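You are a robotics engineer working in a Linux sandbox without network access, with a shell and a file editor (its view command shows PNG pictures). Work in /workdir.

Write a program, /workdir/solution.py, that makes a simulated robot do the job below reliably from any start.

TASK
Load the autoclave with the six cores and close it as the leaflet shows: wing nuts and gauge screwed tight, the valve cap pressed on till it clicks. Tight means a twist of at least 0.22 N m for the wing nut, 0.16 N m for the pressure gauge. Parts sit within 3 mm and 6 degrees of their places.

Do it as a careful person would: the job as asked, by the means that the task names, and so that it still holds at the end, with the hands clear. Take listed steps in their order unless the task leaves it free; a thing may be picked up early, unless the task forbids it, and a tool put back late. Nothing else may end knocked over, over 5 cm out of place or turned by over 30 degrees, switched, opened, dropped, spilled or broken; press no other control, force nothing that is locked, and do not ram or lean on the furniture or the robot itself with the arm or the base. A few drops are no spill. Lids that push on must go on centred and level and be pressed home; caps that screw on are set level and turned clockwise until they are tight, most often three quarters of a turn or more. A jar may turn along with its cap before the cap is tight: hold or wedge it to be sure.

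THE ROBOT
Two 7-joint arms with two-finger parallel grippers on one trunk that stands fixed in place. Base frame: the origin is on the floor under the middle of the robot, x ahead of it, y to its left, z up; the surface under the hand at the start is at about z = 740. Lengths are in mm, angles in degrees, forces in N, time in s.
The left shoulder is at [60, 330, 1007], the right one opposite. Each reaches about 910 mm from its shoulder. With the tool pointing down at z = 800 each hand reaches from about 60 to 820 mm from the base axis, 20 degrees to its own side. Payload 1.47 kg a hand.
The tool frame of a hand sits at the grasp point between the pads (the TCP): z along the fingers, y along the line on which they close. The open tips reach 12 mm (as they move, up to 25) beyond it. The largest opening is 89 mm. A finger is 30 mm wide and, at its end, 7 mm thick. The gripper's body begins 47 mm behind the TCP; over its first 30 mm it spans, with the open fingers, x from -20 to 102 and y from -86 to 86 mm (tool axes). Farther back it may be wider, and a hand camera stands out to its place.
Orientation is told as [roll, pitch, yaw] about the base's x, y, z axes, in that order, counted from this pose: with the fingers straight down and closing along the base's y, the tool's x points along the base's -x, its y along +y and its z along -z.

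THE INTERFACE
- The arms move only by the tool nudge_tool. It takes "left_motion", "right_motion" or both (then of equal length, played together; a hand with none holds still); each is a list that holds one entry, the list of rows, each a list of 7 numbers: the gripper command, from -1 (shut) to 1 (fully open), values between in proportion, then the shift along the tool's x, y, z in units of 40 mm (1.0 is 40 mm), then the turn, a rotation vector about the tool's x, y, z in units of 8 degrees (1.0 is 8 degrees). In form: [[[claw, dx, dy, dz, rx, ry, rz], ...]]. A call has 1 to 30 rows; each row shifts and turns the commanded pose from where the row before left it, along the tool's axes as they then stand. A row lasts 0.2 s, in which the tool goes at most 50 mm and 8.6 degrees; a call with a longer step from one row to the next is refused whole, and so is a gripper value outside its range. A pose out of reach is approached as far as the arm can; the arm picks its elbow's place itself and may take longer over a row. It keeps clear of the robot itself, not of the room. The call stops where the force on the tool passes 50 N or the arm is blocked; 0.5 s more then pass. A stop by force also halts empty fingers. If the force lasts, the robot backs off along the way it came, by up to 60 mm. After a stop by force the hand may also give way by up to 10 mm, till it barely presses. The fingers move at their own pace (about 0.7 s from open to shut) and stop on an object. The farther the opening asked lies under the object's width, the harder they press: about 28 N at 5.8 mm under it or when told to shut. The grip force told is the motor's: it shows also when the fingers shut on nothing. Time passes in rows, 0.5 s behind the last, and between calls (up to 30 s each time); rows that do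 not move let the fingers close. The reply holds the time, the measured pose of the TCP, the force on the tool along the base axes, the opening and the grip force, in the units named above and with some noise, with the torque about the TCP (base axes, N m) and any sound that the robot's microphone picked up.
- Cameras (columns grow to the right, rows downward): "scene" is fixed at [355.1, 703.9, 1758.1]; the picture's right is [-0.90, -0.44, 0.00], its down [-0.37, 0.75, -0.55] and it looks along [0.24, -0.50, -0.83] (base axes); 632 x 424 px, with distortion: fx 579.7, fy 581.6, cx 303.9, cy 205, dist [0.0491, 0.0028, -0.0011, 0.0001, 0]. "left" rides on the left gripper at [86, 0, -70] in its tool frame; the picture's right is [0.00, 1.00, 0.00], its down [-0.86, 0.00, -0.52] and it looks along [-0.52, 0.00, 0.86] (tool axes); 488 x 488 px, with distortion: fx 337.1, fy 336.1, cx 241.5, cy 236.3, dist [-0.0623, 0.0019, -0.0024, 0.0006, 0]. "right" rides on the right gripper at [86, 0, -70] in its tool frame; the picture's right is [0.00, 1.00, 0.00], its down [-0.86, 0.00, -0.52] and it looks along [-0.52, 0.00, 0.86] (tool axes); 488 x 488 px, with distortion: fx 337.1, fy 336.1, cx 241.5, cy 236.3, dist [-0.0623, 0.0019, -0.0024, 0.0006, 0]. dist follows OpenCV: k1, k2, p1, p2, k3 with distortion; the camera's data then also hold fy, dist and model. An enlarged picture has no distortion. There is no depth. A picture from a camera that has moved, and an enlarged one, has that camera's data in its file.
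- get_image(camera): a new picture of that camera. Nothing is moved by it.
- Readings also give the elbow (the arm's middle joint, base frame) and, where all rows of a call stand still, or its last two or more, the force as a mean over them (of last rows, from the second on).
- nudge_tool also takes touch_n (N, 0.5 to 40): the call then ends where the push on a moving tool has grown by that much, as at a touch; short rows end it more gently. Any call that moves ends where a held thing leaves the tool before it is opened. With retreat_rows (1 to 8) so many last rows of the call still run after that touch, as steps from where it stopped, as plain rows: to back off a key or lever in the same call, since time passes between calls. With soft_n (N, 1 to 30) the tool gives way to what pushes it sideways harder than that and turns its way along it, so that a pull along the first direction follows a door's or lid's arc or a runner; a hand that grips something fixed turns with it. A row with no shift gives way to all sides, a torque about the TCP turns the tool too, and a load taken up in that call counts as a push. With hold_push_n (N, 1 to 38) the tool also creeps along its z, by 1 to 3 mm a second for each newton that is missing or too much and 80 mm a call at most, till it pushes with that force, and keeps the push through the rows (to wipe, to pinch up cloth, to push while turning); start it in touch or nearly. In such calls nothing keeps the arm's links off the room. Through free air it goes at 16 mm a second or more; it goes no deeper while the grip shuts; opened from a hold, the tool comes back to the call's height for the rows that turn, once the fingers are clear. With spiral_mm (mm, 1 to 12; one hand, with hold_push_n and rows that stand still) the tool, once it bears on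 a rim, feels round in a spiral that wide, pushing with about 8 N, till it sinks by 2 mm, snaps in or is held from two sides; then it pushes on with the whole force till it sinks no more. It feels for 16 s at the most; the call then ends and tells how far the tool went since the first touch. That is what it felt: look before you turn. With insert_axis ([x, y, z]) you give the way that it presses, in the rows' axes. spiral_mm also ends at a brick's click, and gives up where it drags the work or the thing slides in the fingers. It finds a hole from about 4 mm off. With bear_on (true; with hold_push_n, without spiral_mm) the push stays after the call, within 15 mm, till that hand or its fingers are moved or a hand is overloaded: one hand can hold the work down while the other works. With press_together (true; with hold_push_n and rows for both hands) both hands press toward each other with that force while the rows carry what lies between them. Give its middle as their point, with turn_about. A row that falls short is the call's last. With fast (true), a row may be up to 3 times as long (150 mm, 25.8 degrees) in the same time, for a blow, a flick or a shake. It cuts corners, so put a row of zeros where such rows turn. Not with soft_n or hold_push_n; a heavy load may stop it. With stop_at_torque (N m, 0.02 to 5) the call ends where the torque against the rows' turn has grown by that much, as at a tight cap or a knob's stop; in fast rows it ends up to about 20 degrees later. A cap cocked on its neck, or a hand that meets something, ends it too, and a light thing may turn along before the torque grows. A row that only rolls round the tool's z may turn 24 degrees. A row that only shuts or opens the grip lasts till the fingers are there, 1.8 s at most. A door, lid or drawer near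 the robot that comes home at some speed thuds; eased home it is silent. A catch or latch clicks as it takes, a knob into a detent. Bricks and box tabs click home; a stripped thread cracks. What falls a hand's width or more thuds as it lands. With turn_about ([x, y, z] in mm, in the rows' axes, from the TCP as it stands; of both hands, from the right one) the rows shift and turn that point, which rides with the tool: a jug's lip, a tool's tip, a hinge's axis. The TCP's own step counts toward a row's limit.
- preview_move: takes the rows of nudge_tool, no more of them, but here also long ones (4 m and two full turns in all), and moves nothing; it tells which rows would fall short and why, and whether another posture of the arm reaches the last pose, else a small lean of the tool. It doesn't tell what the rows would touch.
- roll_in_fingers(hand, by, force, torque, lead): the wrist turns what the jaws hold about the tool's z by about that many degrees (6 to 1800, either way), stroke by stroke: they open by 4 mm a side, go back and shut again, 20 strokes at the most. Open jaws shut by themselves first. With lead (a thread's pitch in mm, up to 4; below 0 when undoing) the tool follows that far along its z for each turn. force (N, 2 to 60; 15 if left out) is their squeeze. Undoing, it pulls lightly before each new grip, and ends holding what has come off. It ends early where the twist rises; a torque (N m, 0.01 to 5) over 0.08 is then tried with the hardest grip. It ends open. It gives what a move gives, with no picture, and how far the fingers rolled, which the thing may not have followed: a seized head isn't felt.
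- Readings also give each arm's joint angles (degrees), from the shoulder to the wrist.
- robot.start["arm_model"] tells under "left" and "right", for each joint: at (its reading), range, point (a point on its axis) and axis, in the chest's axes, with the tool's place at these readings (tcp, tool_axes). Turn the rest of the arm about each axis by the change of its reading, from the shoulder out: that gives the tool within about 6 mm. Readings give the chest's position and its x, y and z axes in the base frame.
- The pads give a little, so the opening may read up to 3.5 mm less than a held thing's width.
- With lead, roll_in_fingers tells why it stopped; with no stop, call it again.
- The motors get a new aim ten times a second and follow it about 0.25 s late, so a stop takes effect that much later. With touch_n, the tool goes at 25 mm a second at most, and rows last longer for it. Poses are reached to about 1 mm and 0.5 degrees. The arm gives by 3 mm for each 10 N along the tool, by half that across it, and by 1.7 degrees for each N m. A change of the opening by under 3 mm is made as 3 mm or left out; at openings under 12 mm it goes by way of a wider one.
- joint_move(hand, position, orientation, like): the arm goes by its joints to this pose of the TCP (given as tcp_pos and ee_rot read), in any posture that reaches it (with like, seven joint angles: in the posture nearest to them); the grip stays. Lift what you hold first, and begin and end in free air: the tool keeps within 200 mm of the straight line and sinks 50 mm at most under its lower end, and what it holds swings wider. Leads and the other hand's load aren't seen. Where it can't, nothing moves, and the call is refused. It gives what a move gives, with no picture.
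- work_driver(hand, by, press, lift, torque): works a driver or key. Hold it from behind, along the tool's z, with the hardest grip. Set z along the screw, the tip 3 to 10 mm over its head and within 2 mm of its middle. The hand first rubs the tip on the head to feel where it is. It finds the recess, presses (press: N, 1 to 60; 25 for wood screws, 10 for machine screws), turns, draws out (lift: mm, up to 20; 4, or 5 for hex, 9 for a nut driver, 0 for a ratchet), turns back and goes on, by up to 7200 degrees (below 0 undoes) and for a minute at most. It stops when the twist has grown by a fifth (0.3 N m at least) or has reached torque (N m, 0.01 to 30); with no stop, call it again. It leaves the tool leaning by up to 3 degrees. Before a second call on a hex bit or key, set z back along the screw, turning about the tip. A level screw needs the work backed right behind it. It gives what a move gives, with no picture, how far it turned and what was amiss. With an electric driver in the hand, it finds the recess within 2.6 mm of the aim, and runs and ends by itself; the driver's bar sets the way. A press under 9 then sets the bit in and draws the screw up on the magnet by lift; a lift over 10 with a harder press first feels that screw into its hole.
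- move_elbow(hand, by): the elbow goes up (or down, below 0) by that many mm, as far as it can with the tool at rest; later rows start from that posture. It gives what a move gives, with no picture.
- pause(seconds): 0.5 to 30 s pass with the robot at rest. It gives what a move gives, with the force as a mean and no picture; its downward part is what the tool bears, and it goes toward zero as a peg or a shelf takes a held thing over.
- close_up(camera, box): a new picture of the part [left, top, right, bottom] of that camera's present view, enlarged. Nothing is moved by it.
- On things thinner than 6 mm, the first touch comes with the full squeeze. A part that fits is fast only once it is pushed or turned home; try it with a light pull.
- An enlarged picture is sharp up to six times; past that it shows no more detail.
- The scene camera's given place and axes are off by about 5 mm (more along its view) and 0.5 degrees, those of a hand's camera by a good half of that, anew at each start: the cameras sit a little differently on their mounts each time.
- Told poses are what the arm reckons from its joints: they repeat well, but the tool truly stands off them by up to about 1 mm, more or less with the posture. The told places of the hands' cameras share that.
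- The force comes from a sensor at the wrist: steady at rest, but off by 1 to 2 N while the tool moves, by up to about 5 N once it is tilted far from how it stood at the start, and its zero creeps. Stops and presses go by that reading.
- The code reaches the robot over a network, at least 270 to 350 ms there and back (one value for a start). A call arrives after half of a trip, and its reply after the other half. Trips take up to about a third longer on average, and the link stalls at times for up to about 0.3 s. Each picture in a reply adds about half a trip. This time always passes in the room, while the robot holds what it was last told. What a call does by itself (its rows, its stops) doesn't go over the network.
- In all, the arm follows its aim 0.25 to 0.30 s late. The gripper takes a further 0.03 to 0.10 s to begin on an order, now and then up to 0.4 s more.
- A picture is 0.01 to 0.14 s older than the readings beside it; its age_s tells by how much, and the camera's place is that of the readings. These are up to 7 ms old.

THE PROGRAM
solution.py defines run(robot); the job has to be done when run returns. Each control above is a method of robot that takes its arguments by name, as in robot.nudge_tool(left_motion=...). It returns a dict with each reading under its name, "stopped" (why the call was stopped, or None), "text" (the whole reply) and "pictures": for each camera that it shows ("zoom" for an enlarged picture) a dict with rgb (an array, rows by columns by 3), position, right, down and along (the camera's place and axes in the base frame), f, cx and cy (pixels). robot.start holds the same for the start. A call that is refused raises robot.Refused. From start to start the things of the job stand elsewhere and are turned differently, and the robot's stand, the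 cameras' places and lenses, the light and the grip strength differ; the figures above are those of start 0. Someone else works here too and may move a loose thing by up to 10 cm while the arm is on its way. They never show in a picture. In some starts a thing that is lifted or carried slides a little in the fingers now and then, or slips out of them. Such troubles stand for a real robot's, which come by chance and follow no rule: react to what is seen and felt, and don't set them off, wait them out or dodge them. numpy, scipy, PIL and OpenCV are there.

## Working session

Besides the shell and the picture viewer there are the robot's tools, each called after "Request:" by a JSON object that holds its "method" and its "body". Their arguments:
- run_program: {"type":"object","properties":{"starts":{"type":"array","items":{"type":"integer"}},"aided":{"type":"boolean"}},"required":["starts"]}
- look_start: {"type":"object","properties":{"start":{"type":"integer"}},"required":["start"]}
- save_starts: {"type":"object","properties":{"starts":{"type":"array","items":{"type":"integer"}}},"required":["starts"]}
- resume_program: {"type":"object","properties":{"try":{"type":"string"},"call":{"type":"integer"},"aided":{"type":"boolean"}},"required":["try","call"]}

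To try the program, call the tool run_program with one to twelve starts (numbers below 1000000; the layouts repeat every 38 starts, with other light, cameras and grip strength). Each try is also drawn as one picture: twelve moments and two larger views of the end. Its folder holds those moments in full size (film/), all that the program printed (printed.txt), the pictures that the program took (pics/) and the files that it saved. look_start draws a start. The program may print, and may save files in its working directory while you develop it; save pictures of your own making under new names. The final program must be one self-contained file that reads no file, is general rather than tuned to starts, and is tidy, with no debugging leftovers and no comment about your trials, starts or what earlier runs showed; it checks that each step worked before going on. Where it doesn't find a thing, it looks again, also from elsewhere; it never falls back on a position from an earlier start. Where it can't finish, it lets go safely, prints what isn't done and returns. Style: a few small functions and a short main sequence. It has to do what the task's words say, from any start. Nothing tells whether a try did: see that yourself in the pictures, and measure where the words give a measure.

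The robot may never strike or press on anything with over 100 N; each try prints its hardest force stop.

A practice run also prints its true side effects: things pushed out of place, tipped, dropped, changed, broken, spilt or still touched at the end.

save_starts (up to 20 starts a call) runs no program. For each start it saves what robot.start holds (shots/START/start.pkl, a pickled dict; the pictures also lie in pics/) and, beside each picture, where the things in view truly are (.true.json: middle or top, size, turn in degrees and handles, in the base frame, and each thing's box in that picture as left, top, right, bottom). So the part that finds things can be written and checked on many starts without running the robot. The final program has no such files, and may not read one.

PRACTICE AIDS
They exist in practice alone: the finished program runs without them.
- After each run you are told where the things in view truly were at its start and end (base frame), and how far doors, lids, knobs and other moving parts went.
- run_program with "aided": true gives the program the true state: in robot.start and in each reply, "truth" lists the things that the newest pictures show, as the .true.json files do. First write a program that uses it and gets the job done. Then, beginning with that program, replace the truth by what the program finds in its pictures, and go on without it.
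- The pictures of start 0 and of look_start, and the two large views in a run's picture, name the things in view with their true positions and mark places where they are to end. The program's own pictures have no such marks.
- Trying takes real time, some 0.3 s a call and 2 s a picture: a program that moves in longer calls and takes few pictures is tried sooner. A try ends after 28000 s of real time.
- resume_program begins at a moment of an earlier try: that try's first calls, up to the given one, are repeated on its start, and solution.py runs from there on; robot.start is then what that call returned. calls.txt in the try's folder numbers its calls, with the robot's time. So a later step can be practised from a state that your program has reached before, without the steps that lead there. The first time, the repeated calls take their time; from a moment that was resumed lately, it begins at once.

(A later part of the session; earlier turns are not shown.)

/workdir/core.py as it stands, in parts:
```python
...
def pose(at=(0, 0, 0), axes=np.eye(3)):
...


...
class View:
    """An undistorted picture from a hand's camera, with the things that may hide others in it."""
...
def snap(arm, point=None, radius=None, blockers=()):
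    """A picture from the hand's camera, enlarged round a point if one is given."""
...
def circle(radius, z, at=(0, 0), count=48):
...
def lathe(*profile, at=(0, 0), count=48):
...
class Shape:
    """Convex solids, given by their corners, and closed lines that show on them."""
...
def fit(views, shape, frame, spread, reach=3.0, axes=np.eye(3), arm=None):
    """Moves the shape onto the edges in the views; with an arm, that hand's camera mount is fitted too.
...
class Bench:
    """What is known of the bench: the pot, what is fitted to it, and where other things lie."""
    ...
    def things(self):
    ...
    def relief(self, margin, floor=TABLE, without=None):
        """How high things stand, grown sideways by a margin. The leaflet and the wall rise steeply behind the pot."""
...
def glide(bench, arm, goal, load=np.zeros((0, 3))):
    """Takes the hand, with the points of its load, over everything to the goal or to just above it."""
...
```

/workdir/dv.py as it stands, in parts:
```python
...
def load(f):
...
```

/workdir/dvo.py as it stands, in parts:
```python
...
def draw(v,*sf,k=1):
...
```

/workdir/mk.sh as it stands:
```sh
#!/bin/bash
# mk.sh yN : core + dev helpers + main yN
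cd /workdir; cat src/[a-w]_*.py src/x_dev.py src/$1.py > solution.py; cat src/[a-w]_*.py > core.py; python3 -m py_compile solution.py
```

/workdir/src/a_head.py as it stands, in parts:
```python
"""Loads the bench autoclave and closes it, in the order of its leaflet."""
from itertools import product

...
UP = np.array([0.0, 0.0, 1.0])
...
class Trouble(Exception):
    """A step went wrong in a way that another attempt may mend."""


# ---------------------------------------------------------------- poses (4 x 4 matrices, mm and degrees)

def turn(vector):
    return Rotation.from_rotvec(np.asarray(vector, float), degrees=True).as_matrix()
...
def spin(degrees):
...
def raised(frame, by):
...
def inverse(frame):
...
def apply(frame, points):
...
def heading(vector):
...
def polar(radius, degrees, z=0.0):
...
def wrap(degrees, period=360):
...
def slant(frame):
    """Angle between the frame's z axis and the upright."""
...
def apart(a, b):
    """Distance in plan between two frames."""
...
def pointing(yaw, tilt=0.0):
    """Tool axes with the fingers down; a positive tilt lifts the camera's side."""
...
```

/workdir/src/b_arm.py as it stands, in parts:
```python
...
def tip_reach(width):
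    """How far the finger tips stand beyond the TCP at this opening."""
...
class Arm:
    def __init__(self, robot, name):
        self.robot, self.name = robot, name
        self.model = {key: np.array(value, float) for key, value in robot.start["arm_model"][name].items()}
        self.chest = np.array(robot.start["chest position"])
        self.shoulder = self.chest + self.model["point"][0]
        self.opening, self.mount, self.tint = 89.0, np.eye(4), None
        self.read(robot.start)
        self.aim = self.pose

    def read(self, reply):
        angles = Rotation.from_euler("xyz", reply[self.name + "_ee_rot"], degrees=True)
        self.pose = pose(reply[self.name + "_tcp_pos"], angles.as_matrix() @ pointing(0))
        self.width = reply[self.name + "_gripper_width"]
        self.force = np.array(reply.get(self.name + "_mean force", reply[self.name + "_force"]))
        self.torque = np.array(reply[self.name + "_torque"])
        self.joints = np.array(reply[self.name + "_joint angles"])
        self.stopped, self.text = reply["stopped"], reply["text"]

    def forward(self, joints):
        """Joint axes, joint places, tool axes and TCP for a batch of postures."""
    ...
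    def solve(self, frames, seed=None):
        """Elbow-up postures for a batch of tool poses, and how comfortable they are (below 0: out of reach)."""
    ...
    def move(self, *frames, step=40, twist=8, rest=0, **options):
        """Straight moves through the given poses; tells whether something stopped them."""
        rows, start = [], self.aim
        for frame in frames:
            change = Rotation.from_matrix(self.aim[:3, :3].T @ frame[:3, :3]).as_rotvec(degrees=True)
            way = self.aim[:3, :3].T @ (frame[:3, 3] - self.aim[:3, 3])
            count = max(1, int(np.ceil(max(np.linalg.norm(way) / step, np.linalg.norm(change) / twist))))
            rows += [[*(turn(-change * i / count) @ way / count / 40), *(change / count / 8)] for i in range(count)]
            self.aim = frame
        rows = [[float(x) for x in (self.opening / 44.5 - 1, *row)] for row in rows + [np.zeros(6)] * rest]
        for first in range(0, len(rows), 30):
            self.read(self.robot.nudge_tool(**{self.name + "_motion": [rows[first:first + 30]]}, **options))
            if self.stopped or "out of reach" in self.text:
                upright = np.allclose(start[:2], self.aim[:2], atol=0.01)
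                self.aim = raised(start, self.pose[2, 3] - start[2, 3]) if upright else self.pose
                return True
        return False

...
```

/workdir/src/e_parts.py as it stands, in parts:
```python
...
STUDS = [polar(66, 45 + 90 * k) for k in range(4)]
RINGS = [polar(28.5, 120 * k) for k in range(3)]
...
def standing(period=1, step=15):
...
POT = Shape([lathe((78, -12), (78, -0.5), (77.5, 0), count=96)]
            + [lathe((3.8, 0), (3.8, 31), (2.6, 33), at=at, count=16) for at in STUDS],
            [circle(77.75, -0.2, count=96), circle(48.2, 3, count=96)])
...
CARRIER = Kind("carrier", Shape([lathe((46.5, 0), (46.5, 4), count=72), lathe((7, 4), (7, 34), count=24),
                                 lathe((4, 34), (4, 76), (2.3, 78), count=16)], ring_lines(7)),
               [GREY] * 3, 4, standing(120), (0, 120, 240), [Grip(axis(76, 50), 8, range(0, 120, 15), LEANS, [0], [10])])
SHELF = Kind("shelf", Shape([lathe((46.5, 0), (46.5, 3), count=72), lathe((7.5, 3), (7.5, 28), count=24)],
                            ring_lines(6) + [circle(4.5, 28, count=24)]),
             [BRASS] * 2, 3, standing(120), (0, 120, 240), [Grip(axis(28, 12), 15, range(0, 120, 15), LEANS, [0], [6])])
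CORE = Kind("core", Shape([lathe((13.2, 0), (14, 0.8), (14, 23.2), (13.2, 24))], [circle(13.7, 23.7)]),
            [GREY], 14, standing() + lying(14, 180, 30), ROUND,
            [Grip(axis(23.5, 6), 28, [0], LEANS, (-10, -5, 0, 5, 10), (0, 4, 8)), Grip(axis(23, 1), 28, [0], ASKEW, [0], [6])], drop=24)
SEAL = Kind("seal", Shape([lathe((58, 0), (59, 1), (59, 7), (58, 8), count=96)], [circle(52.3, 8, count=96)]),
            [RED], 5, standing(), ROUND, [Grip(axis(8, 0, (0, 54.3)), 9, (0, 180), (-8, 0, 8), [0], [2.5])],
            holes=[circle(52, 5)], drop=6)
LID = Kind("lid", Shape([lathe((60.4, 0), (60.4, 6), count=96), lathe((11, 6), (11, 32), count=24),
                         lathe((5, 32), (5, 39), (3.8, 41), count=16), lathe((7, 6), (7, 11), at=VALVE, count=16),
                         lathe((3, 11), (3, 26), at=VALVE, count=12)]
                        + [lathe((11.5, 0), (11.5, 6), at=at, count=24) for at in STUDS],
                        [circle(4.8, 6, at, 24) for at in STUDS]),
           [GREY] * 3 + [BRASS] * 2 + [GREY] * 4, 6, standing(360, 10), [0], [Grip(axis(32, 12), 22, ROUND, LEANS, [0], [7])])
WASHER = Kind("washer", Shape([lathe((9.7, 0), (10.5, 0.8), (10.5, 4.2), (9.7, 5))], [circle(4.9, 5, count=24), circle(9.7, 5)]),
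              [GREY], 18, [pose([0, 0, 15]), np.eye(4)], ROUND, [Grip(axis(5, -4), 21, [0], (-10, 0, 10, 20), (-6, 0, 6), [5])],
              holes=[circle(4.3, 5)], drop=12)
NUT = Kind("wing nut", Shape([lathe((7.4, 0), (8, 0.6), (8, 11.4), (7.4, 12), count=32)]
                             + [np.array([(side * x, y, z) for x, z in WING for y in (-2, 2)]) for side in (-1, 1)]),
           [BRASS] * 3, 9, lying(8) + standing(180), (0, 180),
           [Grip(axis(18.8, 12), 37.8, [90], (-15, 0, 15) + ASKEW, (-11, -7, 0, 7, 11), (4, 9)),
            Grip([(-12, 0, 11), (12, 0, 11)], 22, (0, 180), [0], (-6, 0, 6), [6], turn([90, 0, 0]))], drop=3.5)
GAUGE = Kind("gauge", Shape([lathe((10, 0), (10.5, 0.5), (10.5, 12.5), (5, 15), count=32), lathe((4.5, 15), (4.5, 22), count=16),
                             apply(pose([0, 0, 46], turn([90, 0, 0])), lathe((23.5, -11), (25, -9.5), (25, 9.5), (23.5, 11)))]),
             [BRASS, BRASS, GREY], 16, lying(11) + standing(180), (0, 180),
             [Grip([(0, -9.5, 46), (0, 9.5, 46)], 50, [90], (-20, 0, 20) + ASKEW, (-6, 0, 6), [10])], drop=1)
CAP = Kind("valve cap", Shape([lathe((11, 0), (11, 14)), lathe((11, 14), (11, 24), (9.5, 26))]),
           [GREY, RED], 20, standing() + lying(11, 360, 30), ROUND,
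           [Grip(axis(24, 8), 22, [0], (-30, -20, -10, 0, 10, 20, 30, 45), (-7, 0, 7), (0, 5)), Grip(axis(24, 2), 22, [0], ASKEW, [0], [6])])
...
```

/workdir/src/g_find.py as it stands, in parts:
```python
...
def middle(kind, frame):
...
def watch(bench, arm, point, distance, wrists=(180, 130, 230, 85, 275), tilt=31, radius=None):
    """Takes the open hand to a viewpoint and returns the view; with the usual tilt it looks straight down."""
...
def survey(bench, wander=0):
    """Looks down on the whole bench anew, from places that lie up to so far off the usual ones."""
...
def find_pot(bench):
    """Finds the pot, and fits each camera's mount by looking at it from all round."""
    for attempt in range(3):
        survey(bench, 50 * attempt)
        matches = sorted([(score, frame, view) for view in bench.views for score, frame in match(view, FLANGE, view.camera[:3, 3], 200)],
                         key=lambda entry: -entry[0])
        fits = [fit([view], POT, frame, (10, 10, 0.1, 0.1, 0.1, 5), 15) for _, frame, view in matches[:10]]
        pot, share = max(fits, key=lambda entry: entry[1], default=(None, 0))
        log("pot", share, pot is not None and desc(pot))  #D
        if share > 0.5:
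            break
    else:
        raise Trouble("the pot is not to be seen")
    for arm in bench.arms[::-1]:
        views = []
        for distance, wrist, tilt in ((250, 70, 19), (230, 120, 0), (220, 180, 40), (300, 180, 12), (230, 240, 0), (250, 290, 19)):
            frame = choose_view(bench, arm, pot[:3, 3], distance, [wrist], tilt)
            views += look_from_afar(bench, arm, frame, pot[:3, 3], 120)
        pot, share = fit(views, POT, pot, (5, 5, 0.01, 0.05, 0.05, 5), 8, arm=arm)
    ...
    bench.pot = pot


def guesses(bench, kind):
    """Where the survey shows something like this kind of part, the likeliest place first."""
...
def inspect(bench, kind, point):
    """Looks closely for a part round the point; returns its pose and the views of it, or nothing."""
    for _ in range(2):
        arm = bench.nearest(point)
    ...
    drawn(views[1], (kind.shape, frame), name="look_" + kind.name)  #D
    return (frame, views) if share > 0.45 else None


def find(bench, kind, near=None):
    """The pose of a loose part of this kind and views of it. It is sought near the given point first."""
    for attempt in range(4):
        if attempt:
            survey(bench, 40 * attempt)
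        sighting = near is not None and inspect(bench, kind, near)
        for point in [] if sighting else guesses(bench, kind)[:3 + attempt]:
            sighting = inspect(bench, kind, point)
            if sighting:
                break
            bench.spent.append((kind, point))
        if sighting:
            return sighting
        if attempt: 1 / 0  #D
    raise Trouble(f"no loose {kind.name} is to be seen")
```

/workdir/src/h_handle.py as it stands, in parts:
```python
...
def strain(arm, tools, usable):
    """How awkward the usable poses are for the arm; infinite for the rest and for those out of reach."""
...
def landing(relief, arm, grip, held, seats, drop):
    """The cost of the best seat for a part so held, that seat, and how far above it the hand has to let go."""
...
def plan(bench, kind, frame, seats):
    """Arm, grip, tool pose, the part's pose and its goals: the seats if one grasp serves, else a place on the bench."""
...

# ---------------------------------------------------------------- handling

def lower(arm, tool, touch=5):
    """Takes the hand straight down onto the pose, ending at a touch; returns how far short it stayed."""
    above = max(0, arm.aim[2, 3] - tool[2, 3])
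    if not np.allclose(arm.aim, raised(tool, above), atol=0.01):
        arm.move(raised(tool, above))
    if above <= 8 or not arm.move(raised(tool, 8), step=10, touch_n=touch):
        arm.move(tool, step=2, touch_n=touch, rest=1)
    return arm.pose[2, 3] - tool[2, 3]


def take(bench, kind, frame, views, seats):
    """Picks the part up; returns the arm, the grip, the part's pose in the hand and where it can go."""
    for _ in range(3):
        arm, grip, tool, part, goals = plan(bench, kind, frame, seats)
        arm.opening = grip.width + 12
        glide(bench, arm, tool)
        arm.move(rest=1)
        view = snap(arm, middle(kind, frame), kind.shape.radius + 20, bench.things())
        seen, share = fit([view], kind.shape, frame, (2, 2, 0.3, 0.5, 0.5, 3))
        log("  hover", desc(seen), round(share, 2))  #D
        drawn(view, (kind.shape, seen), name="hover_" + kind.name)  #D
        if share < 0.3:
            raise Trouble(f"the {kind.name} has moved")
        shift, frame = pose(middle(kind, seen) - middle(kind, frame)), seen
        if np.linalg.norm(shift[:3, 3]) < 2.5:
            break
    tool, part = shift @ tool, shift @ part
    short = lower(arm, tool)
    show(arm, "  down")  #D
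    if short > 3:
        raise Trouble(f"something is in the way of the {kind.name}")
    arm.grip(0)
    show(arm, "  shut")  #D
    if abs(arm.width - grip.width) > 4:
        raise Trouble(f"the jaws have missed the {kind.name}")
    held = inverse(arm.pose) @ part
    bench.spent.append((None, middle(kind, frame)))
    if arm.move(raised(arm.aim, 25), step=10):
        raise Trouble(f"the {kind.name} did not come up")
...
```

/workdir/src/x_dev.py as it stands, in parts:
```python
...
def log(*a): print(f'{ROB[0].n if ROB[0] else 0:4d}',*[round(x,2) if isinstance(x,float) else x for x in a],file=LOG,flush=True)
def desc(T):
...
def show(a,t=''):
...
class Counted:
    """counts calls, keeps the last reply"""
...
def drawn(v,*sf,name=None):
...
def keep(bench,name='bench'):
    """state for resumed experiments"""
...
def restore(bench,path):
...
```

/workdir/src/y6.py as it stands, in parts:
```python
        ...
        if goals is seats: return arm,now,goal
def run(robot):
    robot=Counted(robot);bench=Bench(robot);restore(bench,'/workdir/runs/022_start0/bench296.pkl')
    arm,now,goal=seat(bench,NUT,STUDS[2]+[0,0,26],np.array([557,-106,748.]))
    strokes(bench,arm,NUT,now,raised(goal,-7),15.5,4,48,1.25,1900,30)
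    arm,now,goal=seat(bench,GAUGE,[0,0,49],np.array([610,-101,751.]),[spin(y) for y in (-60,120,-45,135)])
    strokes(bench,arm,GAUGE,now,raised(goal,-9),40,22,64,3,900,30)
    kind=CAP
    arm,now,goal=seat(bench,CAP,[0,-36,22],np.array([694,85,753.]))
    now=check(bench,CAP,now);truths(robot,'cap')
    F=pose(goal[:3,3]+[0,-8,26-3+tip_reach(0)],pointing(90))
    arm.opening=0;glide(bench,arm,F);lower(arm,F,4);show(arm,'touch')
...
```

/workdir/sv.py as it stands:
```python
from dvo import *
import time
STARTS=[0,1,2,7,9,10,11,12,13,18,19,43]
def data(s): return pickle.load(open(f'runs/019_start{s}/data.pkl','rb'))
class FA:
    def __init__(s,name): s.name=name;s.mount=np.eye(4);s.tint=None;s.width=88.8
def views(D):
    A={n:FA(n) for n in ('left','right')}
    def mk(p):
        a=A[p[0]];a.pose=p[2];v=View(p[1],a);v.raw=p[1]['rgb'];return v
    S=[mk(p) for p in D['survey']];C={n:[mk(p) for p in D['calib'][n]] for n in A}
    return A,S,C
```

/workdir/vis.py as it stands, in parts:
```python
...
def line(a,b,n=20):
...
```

```bash
cd /workdir && cat > t5.py <<'E'
from sv import *
import core
D=pickle.load(open('runs/022_start0/bench296.pkl','rb'))
a=FA('left');a.mount,a.tint=D['arms'][0][:2];a.pose=pose([0,0,3000])
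def V(i): 
    p=load(f'runs/027_start0/pics/{i}_zoom.png');v=View(p,a);v.raw=p['rgb'];return v
vs=[V(636),V(640),V(643)]
fr=pose([694.4,83.7,740])
res=[]
for h,rt,ch,b in product((25,25.5,26),(8.5,9,9.5),(1.5,2,2.5),(12,13,14)):
    sh=Shape([lathe((11,0),(11,b)),lathe((11,b),(11,h-ch),(rt,h))],[circle(rt,h)])
    f,s=fit(vs,sh,fr,(2,2,.05,.05,.05,1),1.5);res.append((round(s,3),h,rt,ch,b,desc(f)))
for r in sorted(res)[::-1][:8]: print(r)
s,h,rt,ch,b,_=max(res);sh=Shape([lathe((11,0),(11,b)),lathe((11,b),(11,h-ch),(rt,h))],[circle(rt,h)])
f,s=fit(vs,sh,fr,(2,2,3,3,3,1),1.5);print(desc(f),s)
cv2.imwrite('v/a.png',np.hstack([draw(v,(sh,f)) for v in vs[1:]])[...,::-1])
E
rm -f v/a.png; python3 t5.py
```

```text
(np.float64(0.798), 26, 9, 2, 14, '[695.11 84.17 740.03 yaw -0.32 slant 0.05]')
(np.float64(0.791), 25.5, 9, 2, 14, '[694.77 83.95 740.04 yaw -0.30 slant 0.02]')
(np.float64(0.789), 25.5, 9, 2, 13, '[694.77 83.94 740.04 yaw -0.34 slant 0.03]')
(np.float64(0.786), 26, 9, 1.5, 14, '[695.22 84.23 739.99 yaw -0.22 slant 0.04]')
(np.float64(0.748), 25, 9, 1.5, 14, '[694.71 83.89 740.04 yaw -0.36 slant 0.03]')
(np.float64(0.72), 25, 9, 1.5, 13, '[694.71 83.88 740.04 yaw 0.04 slant 0.03]')
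(np.float64(0.71), 25.5, 9, 1.5, 13, '[694.83 84.00 740.01 yaw 0.07 slant 0.03]')
(np.float64(0.699), 25.5, 9, 1.5, 14, '[694.83 83.99 740.01 yaw -0.30 slant 0.03]')
[695.12 84.35 740.46 yaw -0.15 slant 0.69] 0.8187919463087249
```

View /workdir/v/a.png

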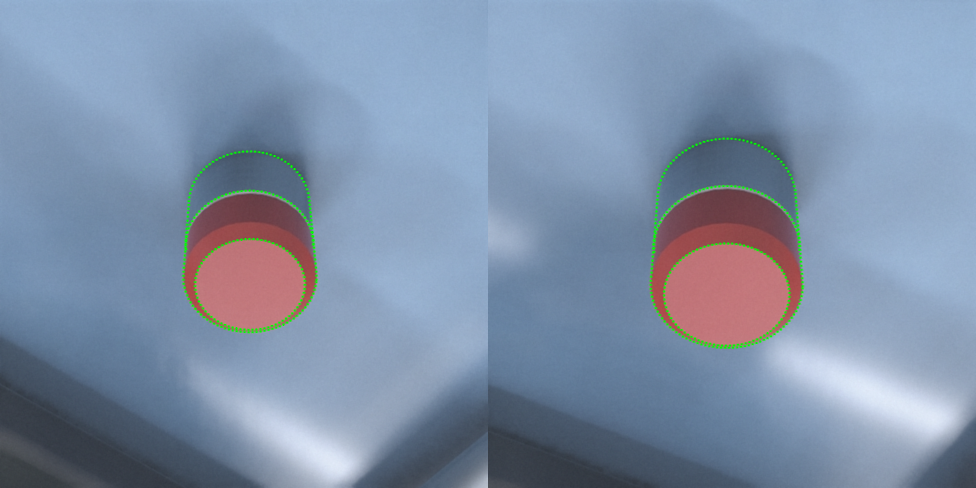

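```bash
cd /workdir && python3 - <<'E'
def sub(p,a,b):
    p='/workdir/src/'+p;s=open(p).read();assert s.count(a)==1,(p,a,s.count(a));open(p,'w').write(s.replace(a,b))
sub('e_parts.py','Shape([lathe((11, 0), (11, 14)), lathe((11, 14), (11, 24), (9.5, 26))])','Shape([lathe((11, 0), (11, 14)), lathe((11, 14), (11, 24), (9, 26))], [circle(9, 26)])')
sub('e_parts.py','turn([90, 0, 0]))], drop=3.5)','turn([90, 0, 0]))], drop=1.5)')
sub('e_parts.py','(-6, 0, 6), [10])], drop=1)','(-6, 0, 6), [10])], drop=0.5)')
sub('a_head.py','from itertools import product','from collections import namedtuple\nfrom itertools import product')
sub('b_arm.py','''        self.stopped, self.text = reply["stopped"], reply["text"]
''','''        self.stopped, self.text = reply["stopped"], reply["text"]
        self.heard += " ".join(line for line in self.text.splitlines() if line.startswith("heard"))
''')
sub('b_arm.py','self.opening, self.mount, self.tint = 89.0, np.eye(4), None','self.opening, self.mount, self.tint, self.heard = 89.0, np.eye(4), None, ""')
sub('b_arm.py','''        rows, start = [], self.aim
''','''        rows = []
''')
sub('b_arm.py','''                upright = np.allclose(start[:2], self.aim[:2], atol=0.01)
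                self.aim = raised(start, self.pose[2, 3] - start[2, 3]) if upright else self.pose
''','''                self.aim = self.pose
''')
sub('g_find.py','returns its pose and the views of it, or nothing.','returns its pose, or None.')
sub('g_find.py','return (frame, views) if share > 0.45 else None','return frame if share > 0.45 else None')
s=open('/workdir/src/g_find.py').read()
s=s[:s.index('def find(bench')]+'''def find(bench, kind, near=None):
    """The pose of a loose part of this kind. It is sought near the given point first."""
    for attempt in range(4):
        if attempt:
            survey(bench, 40 * attempt)
        for point in [near] * (near is not None and attempt == 0) + guesses(bench, kind)[:3 + attempt]:
            frame = inspect(bench, kind, point)
            if frame is not None:
                return frame
            bench.spent.append((kind, point))
    raise Lost(f"no loose {kind.name} is to be seen")


def refit_pot(bench, arm, *blockers):
    """Sees where exactly the pot stands, as reckoned from the arm's present posture."""
    view = snap(arm, bench.pot[:3, 3], 100, list(blockers) + bench.things()[2:])
    pot, share = fit([view], POT, bench.pot, (1, 1, 0.3, 0.05, 0.05, 0.3), 2.5)
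    log("  pot", desc(pot), round(share, 2))  #D
    if share > 0.35:
        bench.pot = pot
'''
open('/workdir/src/g_find.py','w').write(s)
sub('a_head.py','''another attempt may mend."""
''','''another attempt may mend."""


class Lost(Exception):
    """The job can't be finished."""
''')
sub('g_find.py','raise Trouble("the pot is not to be seen")','raise Lost("the pot is not to be seen")')
s=open('/workdir/src/h_handle.py').read()
s=s[:s.index('# ---------------------------------------------------------------- handling')]+'''# ---------------------------------------------------------------- handling

SEARCH = [np.zeros(3), *polar(1.3, [0, 180, 60, 240, 120, 300]), *polar(2.6, [30, 210, 90, 270, 150, 330])]


def lower(arm, tool, step=10, touch=5):
    """Lines the hand up over the pose by its readings and takes it down to a touch; returns how far short it stayed."""
    above = max(0, arm.pose[2, 3] - tool[2, 3])
    log("    off", arm.pose[:3, 3] - arm.aim[:3, 3])  #D
    arm.aim = arm.pose
    arm.move(raised(tool, above))
    if above <= 8 or step <= 2 or not arm.move(raised(tool, 8), step=step, touch_n=touch):
        arm.move(tool, step=2, touch_n=touch, rest=1)
    log("    miss", arm.pose[:3, 3] - tool[:3, 3])  #D
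    return arm.pose[2, 3] - tool[2, 3]


def let_go(arm):
    """Eases off, opens the jaws a little and takes the hand straight up."""
    arm.move(raised(arm.aim, arm.pose[2, 3] - arm.aim[2, 3] + 0.5))
    arm.grip(max(arm.opening, arm.width + 7))
    arm.move(raised(arm.aim, 20), step=5)
    arm.move(raised(arm.aim, 50))


def take(bench, kind, frame, seats):
    """Grips the part; returns the arm, the grip, the part's pose in the hand and where it can go."""
    for _ in range(3):
        arm, grip, tool, part, goals = plan(bench, kind, frame, seats)
        arm.opening = grip.width + 12
        glide(bench, arm, tool)
        arm.move(rest=1)
        view = snap(arm, middle(kind, frame), kind.shape.radius + 20, bench.things())
        seen, share = fit([view], kind.shape, frame, (2, 2, 0.3, 0.5, 0.5, 3))
        log("  hover", desc(seen), round(share, 2))  #D
        drawn(view, (kind.shape, seen), name="hover_" + kind.name)  #D
        if share < 0.3:
            raise Trouble(f"the {kind.name} has moved")
        shift, frame = pose(middle(kind, seen) - middle(kind, frame)), seen
        if np.linalg.norm(shift[:3, 3]) < 2.5:
            break
    if lower(arm, shift @ tool) > 3:
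        show(arm, "  down")  #D
        raise Trouble(f"something is in the way of the {kind.name}")
    arm.grip(0)
    show(arm, "  shut")  #D
    if abs(arm.width - grip.width) > 4:
        raise Trouble(f"the jaws have missed the {kind.name}")
    bench.spent.append((None, middle(kind, frame)))
    return arm, grip, inverse(arm.pose) @ shift @ part, goals


def in_hand(bench, arm, kind, held):
    """Sees how the part now lies in the hand and, if the pot is in view, where exactly that stands."""
    arm.move(rest=1)
    frame = arm.pose @ held
    view = snap(arm, middle(kind, frame), kind.shape.radius + 15)
    frame, share = fit([view], kind.shape, frame, (1.5, 1, 3, 2, 6, 6), 6, arm.pose[:3, :3])
    log("  in hand", desc(held), "->", desc(inverse(arm.pose) @ frame), round(share, 2))  #D
    drawn(view, (kind.shape, frame), name="hand_" + kind.name)  #D
    if share < 0.3:
        raise Trouble(f"the {kind.name} is not in the hand as it should be")
    if apart(frame, bench.pot) < 100:
        refit_pot(bench, arm, (kind.shape, frame))
    return inverse(arm.pose) @ frame


def deliver(bench, arm, kind, grip, held, goals, drop):
    """Lifts the part and sets it down on the best of the goals, trying round it where it sticks. Returns that goal."""
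    if arm.move(raised(arm.aim, 25), step=10):
        raise Trouble(f"the {kind.name} did not come up")
    for _ in range(3):
        _, goal, _ = landing(bench.relief(2), arm, grip, held, goals, drop + 20)
        glide(bench, arm, goal @ inverse(held), apply(held, kind.shape.corners))
        seat, before, held = inverse(bench.pot) @ goal, held, in_hand(bench, arm, kind, held)
        if np.abs(apply(held, kind.shape.corners) - apply(before, kind.shape.corners)).max() < 3:
            break
    for offset in SEARCH:
        goal = bench.pot @ seat
        rise = landing(bench.relief(2), arm, grip, held, goal[None], np.inf)[2]
        short = lower(arm, pose(offset + rise * UP) @ goal @ inverse(held), step=2)
        show(arm, f"  set: rise {rise:.1f} gap {short + rise:.1f} part {desc(arm.pose @ held)} goal {desc(goal)}")  #D
        if abs(arm.width - grip.width) > 4:
            raise Trouble(f"the {kind.name} has left the hand")
        if short + rise < drop + 2:
            return goal
        if rise > drop + 1:
            break
        arm.move(raised(arm.aim, 5))
        held = in_hand(bench, arm, kind, held)
    raise Trouble(f"the {kind.name} does not go down")


def carry(bench, kind, frame, seats):
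    """Takes the part to a seat, or to a better place on the bench; returns where. In trouble it puts it back."""
    arm, grip, held, goals = take(bench, kind, frame, seats)
    source, arm.heard = arm.pose, ""
    try:
        goal = deliver(bench, arm, kind, grip, held, goals, kind.drop if goals is seats else 3)
    except Trouble:
        arm.move(rest=3)
        if arm.width > 3:
            glide(bench, arm, source, apply(held, kind.shape.corners))
            lower(arm, source, step=2)
        raise
    let_go(arm)
    return goal, goals is seats
'''
open('/workdir/src/h_handle.py','w').write(s)
open('/workdir/src/i_steps.py','w').write('''

# ---------------------------------------------------------------- fastening

Thread = namedtuple("Thread", "pitch turns tips thickness opening torque")
THREADS = {NUT: Thread(1.25, 6, 16, 4, 48, 0.31), GAUGE: Thread(1.5, 3, 40, 22, 64, 0.23)}


def overhead(bench, point):
    """The arm that reaches the point from the most nearly upright, and its pose there at the end of a stroke."""
    options = []
    for arm, lean in product(bench.arms, (0, 1.5, 3, 5)):
        bearing = heading(point - arm.shoulder)
        end = pose(point, turn(polar(lean, bearing - 90)) @ pointing(bearing + 90)) @ pose([0, 0, -tip_reach(4)])
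        options.append((min(arm.solve(end)[1][0], -6) - 2 * lean + (arm is bench.working), arm, end))
    return max(options, key=lambda option: option[0])[1:]


def tighten(arm, torque):
    """Turns on in small steps; tells whether the twist got this high."""
    for _ in range(22):
        arm.move(arm.aim @ spin(1.5), rest=2)
        log("    twist", round(torque, 2), arm.torque, arm.width)  #D
        if arm.torque[2] >= torque:
            return True
    return False


def screw(bench, kind, frame):
    """Takes the part by its flat faces and turns it, half a turn at a time, until it is tight. Returns its pose."""
    thread = THREADS[kind]
    arm, end = overhead(bench, apply(frame, [0, 0, thread.tips]))
    left, turned = wrap(heading(frame[:3, 0]) - heading(end[:3, 1]), 180) + 90, 0
    arm.opening = thread.opening
    glide(bench, arm, end @ spin(-left))
    if lower(arm, end @ spin(-left)) > 3:
        raise Trouble(f"the hand does not get down to the {kind.name}")
    while turned < 360 * (thread.turns + 2):
        zero = arm.torque[2]
        arm.grip(0)
        if abs(arm.width - thread.thickness) > 2.5:
            raise Trouble(f"the jaws have missed the {kind.name}")
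        start = arm.aim
        stopped = arm.move(start @ spin(left / 2), start @ spin(left), twist=12, stop_at_torque=0.12)
        show(arm, f"  stroke {turned + left:.0f}")  #D
        tight = stopped and tighten(arm, zero + thread.torque)
        stroke = wrap(heading(start[:3, 1]) - heading(arm.aim[:3, 1]) - 90) + 90
        turned, left = turned + stroke, left - stroke
        arm.grip(thread.opening)
        if tight:
            frame = pose(frame[:3, 3] - thread.pitch * thread.turns * UP) @ spin(heading(arm.aim[:3, 0]))
            log("  tight after", turned, desc(frame))  #D
            arm.move(raised(arm.aim, 40))
            return frame
        sunk, left = raised(end, -thread.pitch * min(turned / 360, thread.turns)), left + 180 * (left < 60)
        arm.move(sunk @ spin(wrap(heading(end[:3, 1]) - heading(arm.aim[:3, 1]))))
        if left > 150:
            arm.move(sunk @ spin(90 - left), sunk @ spin(-left), twist=23.5)
    raise Trouble(f"the {kind.name} does not get tight")


def press(bench, kind, frame):
    """Presses the cap home with the shut finger tips, which keep clear of the gauge. Returns its pose."""
    outward = heading(frame[:3, 3] - bench.pot[:3, 3])
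    heard, top = bench.working.heard, apply(frame, [0, 0, 23 + tip_reach(0)]) + polar(7, outward)
    tools = np.array([pose(top, pointing(outward + yaw)) for yaw in (0, 180)])
    _, arm, tool = min(((cost, arm, tool) for arm in bench.arms for cost, tool in zip(strain(arm, tools, np.ones(2, bool)), tools)),
                       key=lambda option: option[0])
    arm.opening, arm.heard = 0, heard
    glide(bench, arm, tool)
    if not 0.5 < lower(arm, tool) < 7:
        raise Trouble(f"the {kind.name} is not felt on the valve")
    zero = arm.force[2]
    for _ in range(14):
        arm.move(raised(arm.aim, -2), step=1, rest=2)
        show(arm, "  press")  #D
        clicked = "snap" in arm.heard or "click" in arm.heard
        if arm.force[2] - zero > (15 if clicked else 36):
            break
    arm.move(raised(arm.aim, 60), step=10)
    if not clicked:
        raise Trouble(f"the {kind.name} has not clicked")
    return frame


# ---------------------------------------------------------------- the steps

def check(bench, kind, goal):
    """The pose in which the part is seen at its seat, or None if it does not sit there."""
    arm, seat = bench.working, inverse(bench.pot) @ goal
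    view = watch(bench, arm, middle(kind, goal), 230, radius=kind.shape.radius + 25)
    refit_pot(bench, arm, (kind.shape, goal))
    goal = bench.pot @ seat
    starts = goal @ np.array(standing(180) if kind in THREADS else standing())
    frame, share = max((fit([view], kind.shape, start, (2, 2, 0.3, 2, 2, 5), 4) for start in starts), key=lambda entry: entry[1])
    log("  check", kind.name, desc(frame), "goal", desc(goal), round(share, 2))  #D
    drawn(view, (kind.shape, frame), name="check_" + kind.name)  #D
    if share > 0.27 and apart(frame, goal) < 2.5 and slant(frame) < 4.5:
        return pose([*frame[:2, 3], goal[2, 3]]) @ spin(heading(frame[:3, 0]))
    return None


def install(bench, kind, seat, turns, fasten=None):
    """Fetches a part and fits it at the seat, which is given in the pot's axes. Returns its pose in those axes."""
    near, seated, bench.doubt = None, False, 0
    for _ in range(12):
        try:
            if not seated:
                goal, seated = carry(bench, kind, find(bench, kind, near), bench.pot @ seat @ turns)
                near = middle(kind, goal)
            frame = check(bench, kind, goal) if seated else None
            seated = frame is not None
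            if seated:
                frame = inverse(bench.pot) @ (fasten(bench, kind, frame) if fasten else frame)
                bench.fitted.append((kind.shape, frame))
                keep(bench)  #D
                return frame
        except Trouble as trouble:
            log("TROUBLE", trouble)  #D
            near = bench.working.pose[:3, 3]
            let_go(bench.working)
            bench.doubt += 0.3
            if bench.doubt > 1: raise Lost(trouble)  #D
    raise Lost(f"the {kind.name} does not go into its place")


def load_tray(bench, kind, seat, level):
    """Puts a tray into the pot and a core into each of its rings. Returns the tray's pose."""
    tray = install(bench, kind, seat, kind.turns)
    for ring in RINGS:
        install(bench, CORE, tray @ pose(ring + level * UP), np.array(standing(360, 5)))
    return tray


def assemble(bench):
    find_pot(bench)
    carrier = load_tray(bench, CARRIER, pose(-80 * UP), 4)
    load_tray(bench, SHELF, pose([*carrier[:2, 3], -46]), 3)
    install(bench, SEAL, pose(), SEAL.turns)
    install(bench, LID, pose(8 * UP) @ spin(-90), LID.turns)
    for stud in STUDS:
        install(bench, WASHER, pose(stud + 14 * UP), WASHER.turns)
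    for stud in STUDS:
        install(bench, NUT, pose(stud + 26.5 * UP), np.array(standing(360)), screw)
    install(bench, GAUGE, pose(44.5 * UP), np.array(standing(360)), screw)
    install(bench, CAP, pose(polar(36, -90, 20.5)), CAP.turns, press)
''')
open('/workdir/src/y7.py','w').write('''

def run(robot):
    robot=Counted(robot);bench=Bench(robot);restore(bench,'/workdir/runs/022_start0/bench296.pkl')
    survey(bench)
    for stud in STUDS[2:]:
        install(bench, NUT, pose(stud + 26.5 * UP), np.array(standing(360)), screw)
    install(bench, GAUGE, pose(44.5 * UP), np.array(standing(360)), screw)
    install(bench, CAP, pose(polar(36, -90, 20.5)), CAP.turns, press)
''')
E
./mk.sh y7
```

```text
(no output)
```

```bash
cd /workdir && cat > ed.py <<'E'
def sub(p,a,b):
    p='/workdir/src/'+p;s=open(p).read();assert s.count(a)==1,(p,a,s.count(a));open(p,'w').write(s.replace(a,b))
def between(p,a,b,new):
    p='/workdir/src/'+p;s=open(p).read();i=s.index(a);j=s.index(b,i) if b else len(s);open(p,'w').write(s[:i]+new+s[j:])
E
python3 - <<'E'
from ed import *
between('i_steps.py','        turned, left = turned + stroke','    raise Trouble(f"the {kind.name} does not get tight','''        turned, left, arm.opening = turned + stroke, left - stroke, thread.opening
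        if tight:
            frame = pose(frame[:3, 3] - thread.pitch * thread.turns * UP) @ spin(heading(arm.aim[:3, 0]))
            log("  tight after", turned, desc(frame))  #D
            arm.move(arm.aim, raised(arm.aim, 40), step=10)
            return frame
        sunk, back = raised(end, -thread.pitch * min(turned / 360, thread.turns)), 180 * (left < 40)
        arm.move(arm.aim, *[sunk @ spin(-left - back * share) for share in (0, 0.5, 1)], twist=23.5)
        left += back
''')
E
./mk.sh y7
```

```text
(no output)
```

Request:
{"method": "resume_program", "body": {"try": "022_start0", "call": 296}}

```text
start 0: the program crashed; ended at 1289 s after 449 calls; force stops 0; side effects: none; picture: runs/028_start0/film.png
truly, at the start (base frame, mm): lower carrier middle [702.0, 234.0, 779.0], turned 91.0 degrees; core shelf middle [563.0, 230.0, 754.0], turned -80.0 degrees; concrete core middle [428.0, 194.0, 752.0], turned -5.0 degrees; concrete core middle [394.0, 127.0, 752.0], turned 60.0 degrees; concrete core middle [764.0, 63.0, 752.0], turned -125.0 degrees; concrete core middle [496.0, 324.0, 752.0], turned 135.0 degrees; concrete core middle [356.0, 270.0, 752.0], turned 90.0 degrees; concrete core middle [487.0, 398.0, 752.0], turned -171.0 degrees; red seal middle [672.0, 415.0, 744.0], turned -92.0 degrees; autoclave lid middle [734.0, -139.0, 760.0], turned 88.0 degrees; thick washer middle [435.0, -113.0, 757.0], turned -98.0 degrees; thick washer middle [428.0, -163.0, 757.0], turned -98.0 degrees; thick washer middle [421.0, -212.0, 757.0], turned -98.0 degrees; thick washer middle [413.0, -262.0, 757.0], turned -98.0 degrees; wing nut middle [382.0, 57.0, 748.0], turned 174.0 degrees; wing nut middle [426.0, -48.0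, 748.0], turned 67.0 degrees
truly, at the end (base frame, mm): lower carrier middle [702.0, 234.0, 779.0], turned 91.0 degrees; core shelf middle [563.0, 230.0, 754.0], turned -80.0 degrees; concrete core middle [428.0, 194.0, 752.0], turned -5.0 degrees; concrete core middle [394.0, 127.0, 752.0], turned 60.0 degrees; concrete core middle [764.0, 63.0, 752.0], turned -125.0 degrees; concrete core middle [496.0, 324.0, 752.0], turned 135.0 degrees; concrete core middle [356.0, 270.0, 752.0], turned 90.0 degrees; concrete core middle [487.0, 398.0, 752.0], turned -171.0 degrees; red seal middle [548.0, 60.0, 844.0], turned 132.0 degrees; autoclave lid middle [549.0, 61.0, 869.0], turned -90.0 degrees; thick washer middle [595.0, 14.0, 856.0], turned 25.0 degrees; thick washer middle [501.0, 106.0, 857.0], turned -83.0 degrees; thick washer middle [594.0, 107.0, 857.0], turned -87.0 degrees; thick washer middle [502.0, 14.0, 856.0], turned -101.0 degrees; wing nut middle [501.0, 13.0, 870.0], turned -77.0 degrees; wing nut middle [426.0, -48.0, 748.0], turned 67.0 degrees
Traceback (most recent call last):
  File "solution.py", line 1075, in install
    goal, seated = carry(bench, kind, find(bench, kind, near), bench.pot @ seat @ turns)
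                   ~~~~~^^^^^^^^^^^^^^^^^^^^^^^^^^^^^^^^^^^^^^^^^^^^^^^^^^^^^^^^^^^^^^^^
  File "solution.py", line 957, in carry
    arm, grip, held, goals = take(bench, kind, frame, seats)
                             ~~~~^^^^^^^^^^^^^^^^^^^^^^^^^^^
  File "solution.py", line 890, in take
    arm, grip, tool, part, goals = plan(bench, kind, frame, seats)
                                   ~~~~^^^^^^^^^^^^^^^^^^^^^^^^^^^
  File "solution.py", line 859, in plan
    raise Trouble(f"the {kind.name} lies where no hand can take it")
<run_path>.Trouble: the gauge lies where no hand can take it

During handling of the above exception, another exception occurred:

Traceback (most recent call last):
  File "solution.py", line 1159, in run
    install(bench, GAUGE, pose(44.5 * UP), np.array(standing(360)), screw)
    ~~~~~~~^^^^^^^^^^^^^^^^^^^^^^^^^^^^^^^^^^^^^^^^^^^^^^^^^^^^^^^^^^^^^^^
  File "solution.py", line 1089, in install
    if bench.doubt > 1: raise Lost(trouble)  #D
                        ^^^^^^^^^^^^^^^^^^^
<run_path>.Lost: the gauge lies where no hand can take it
```

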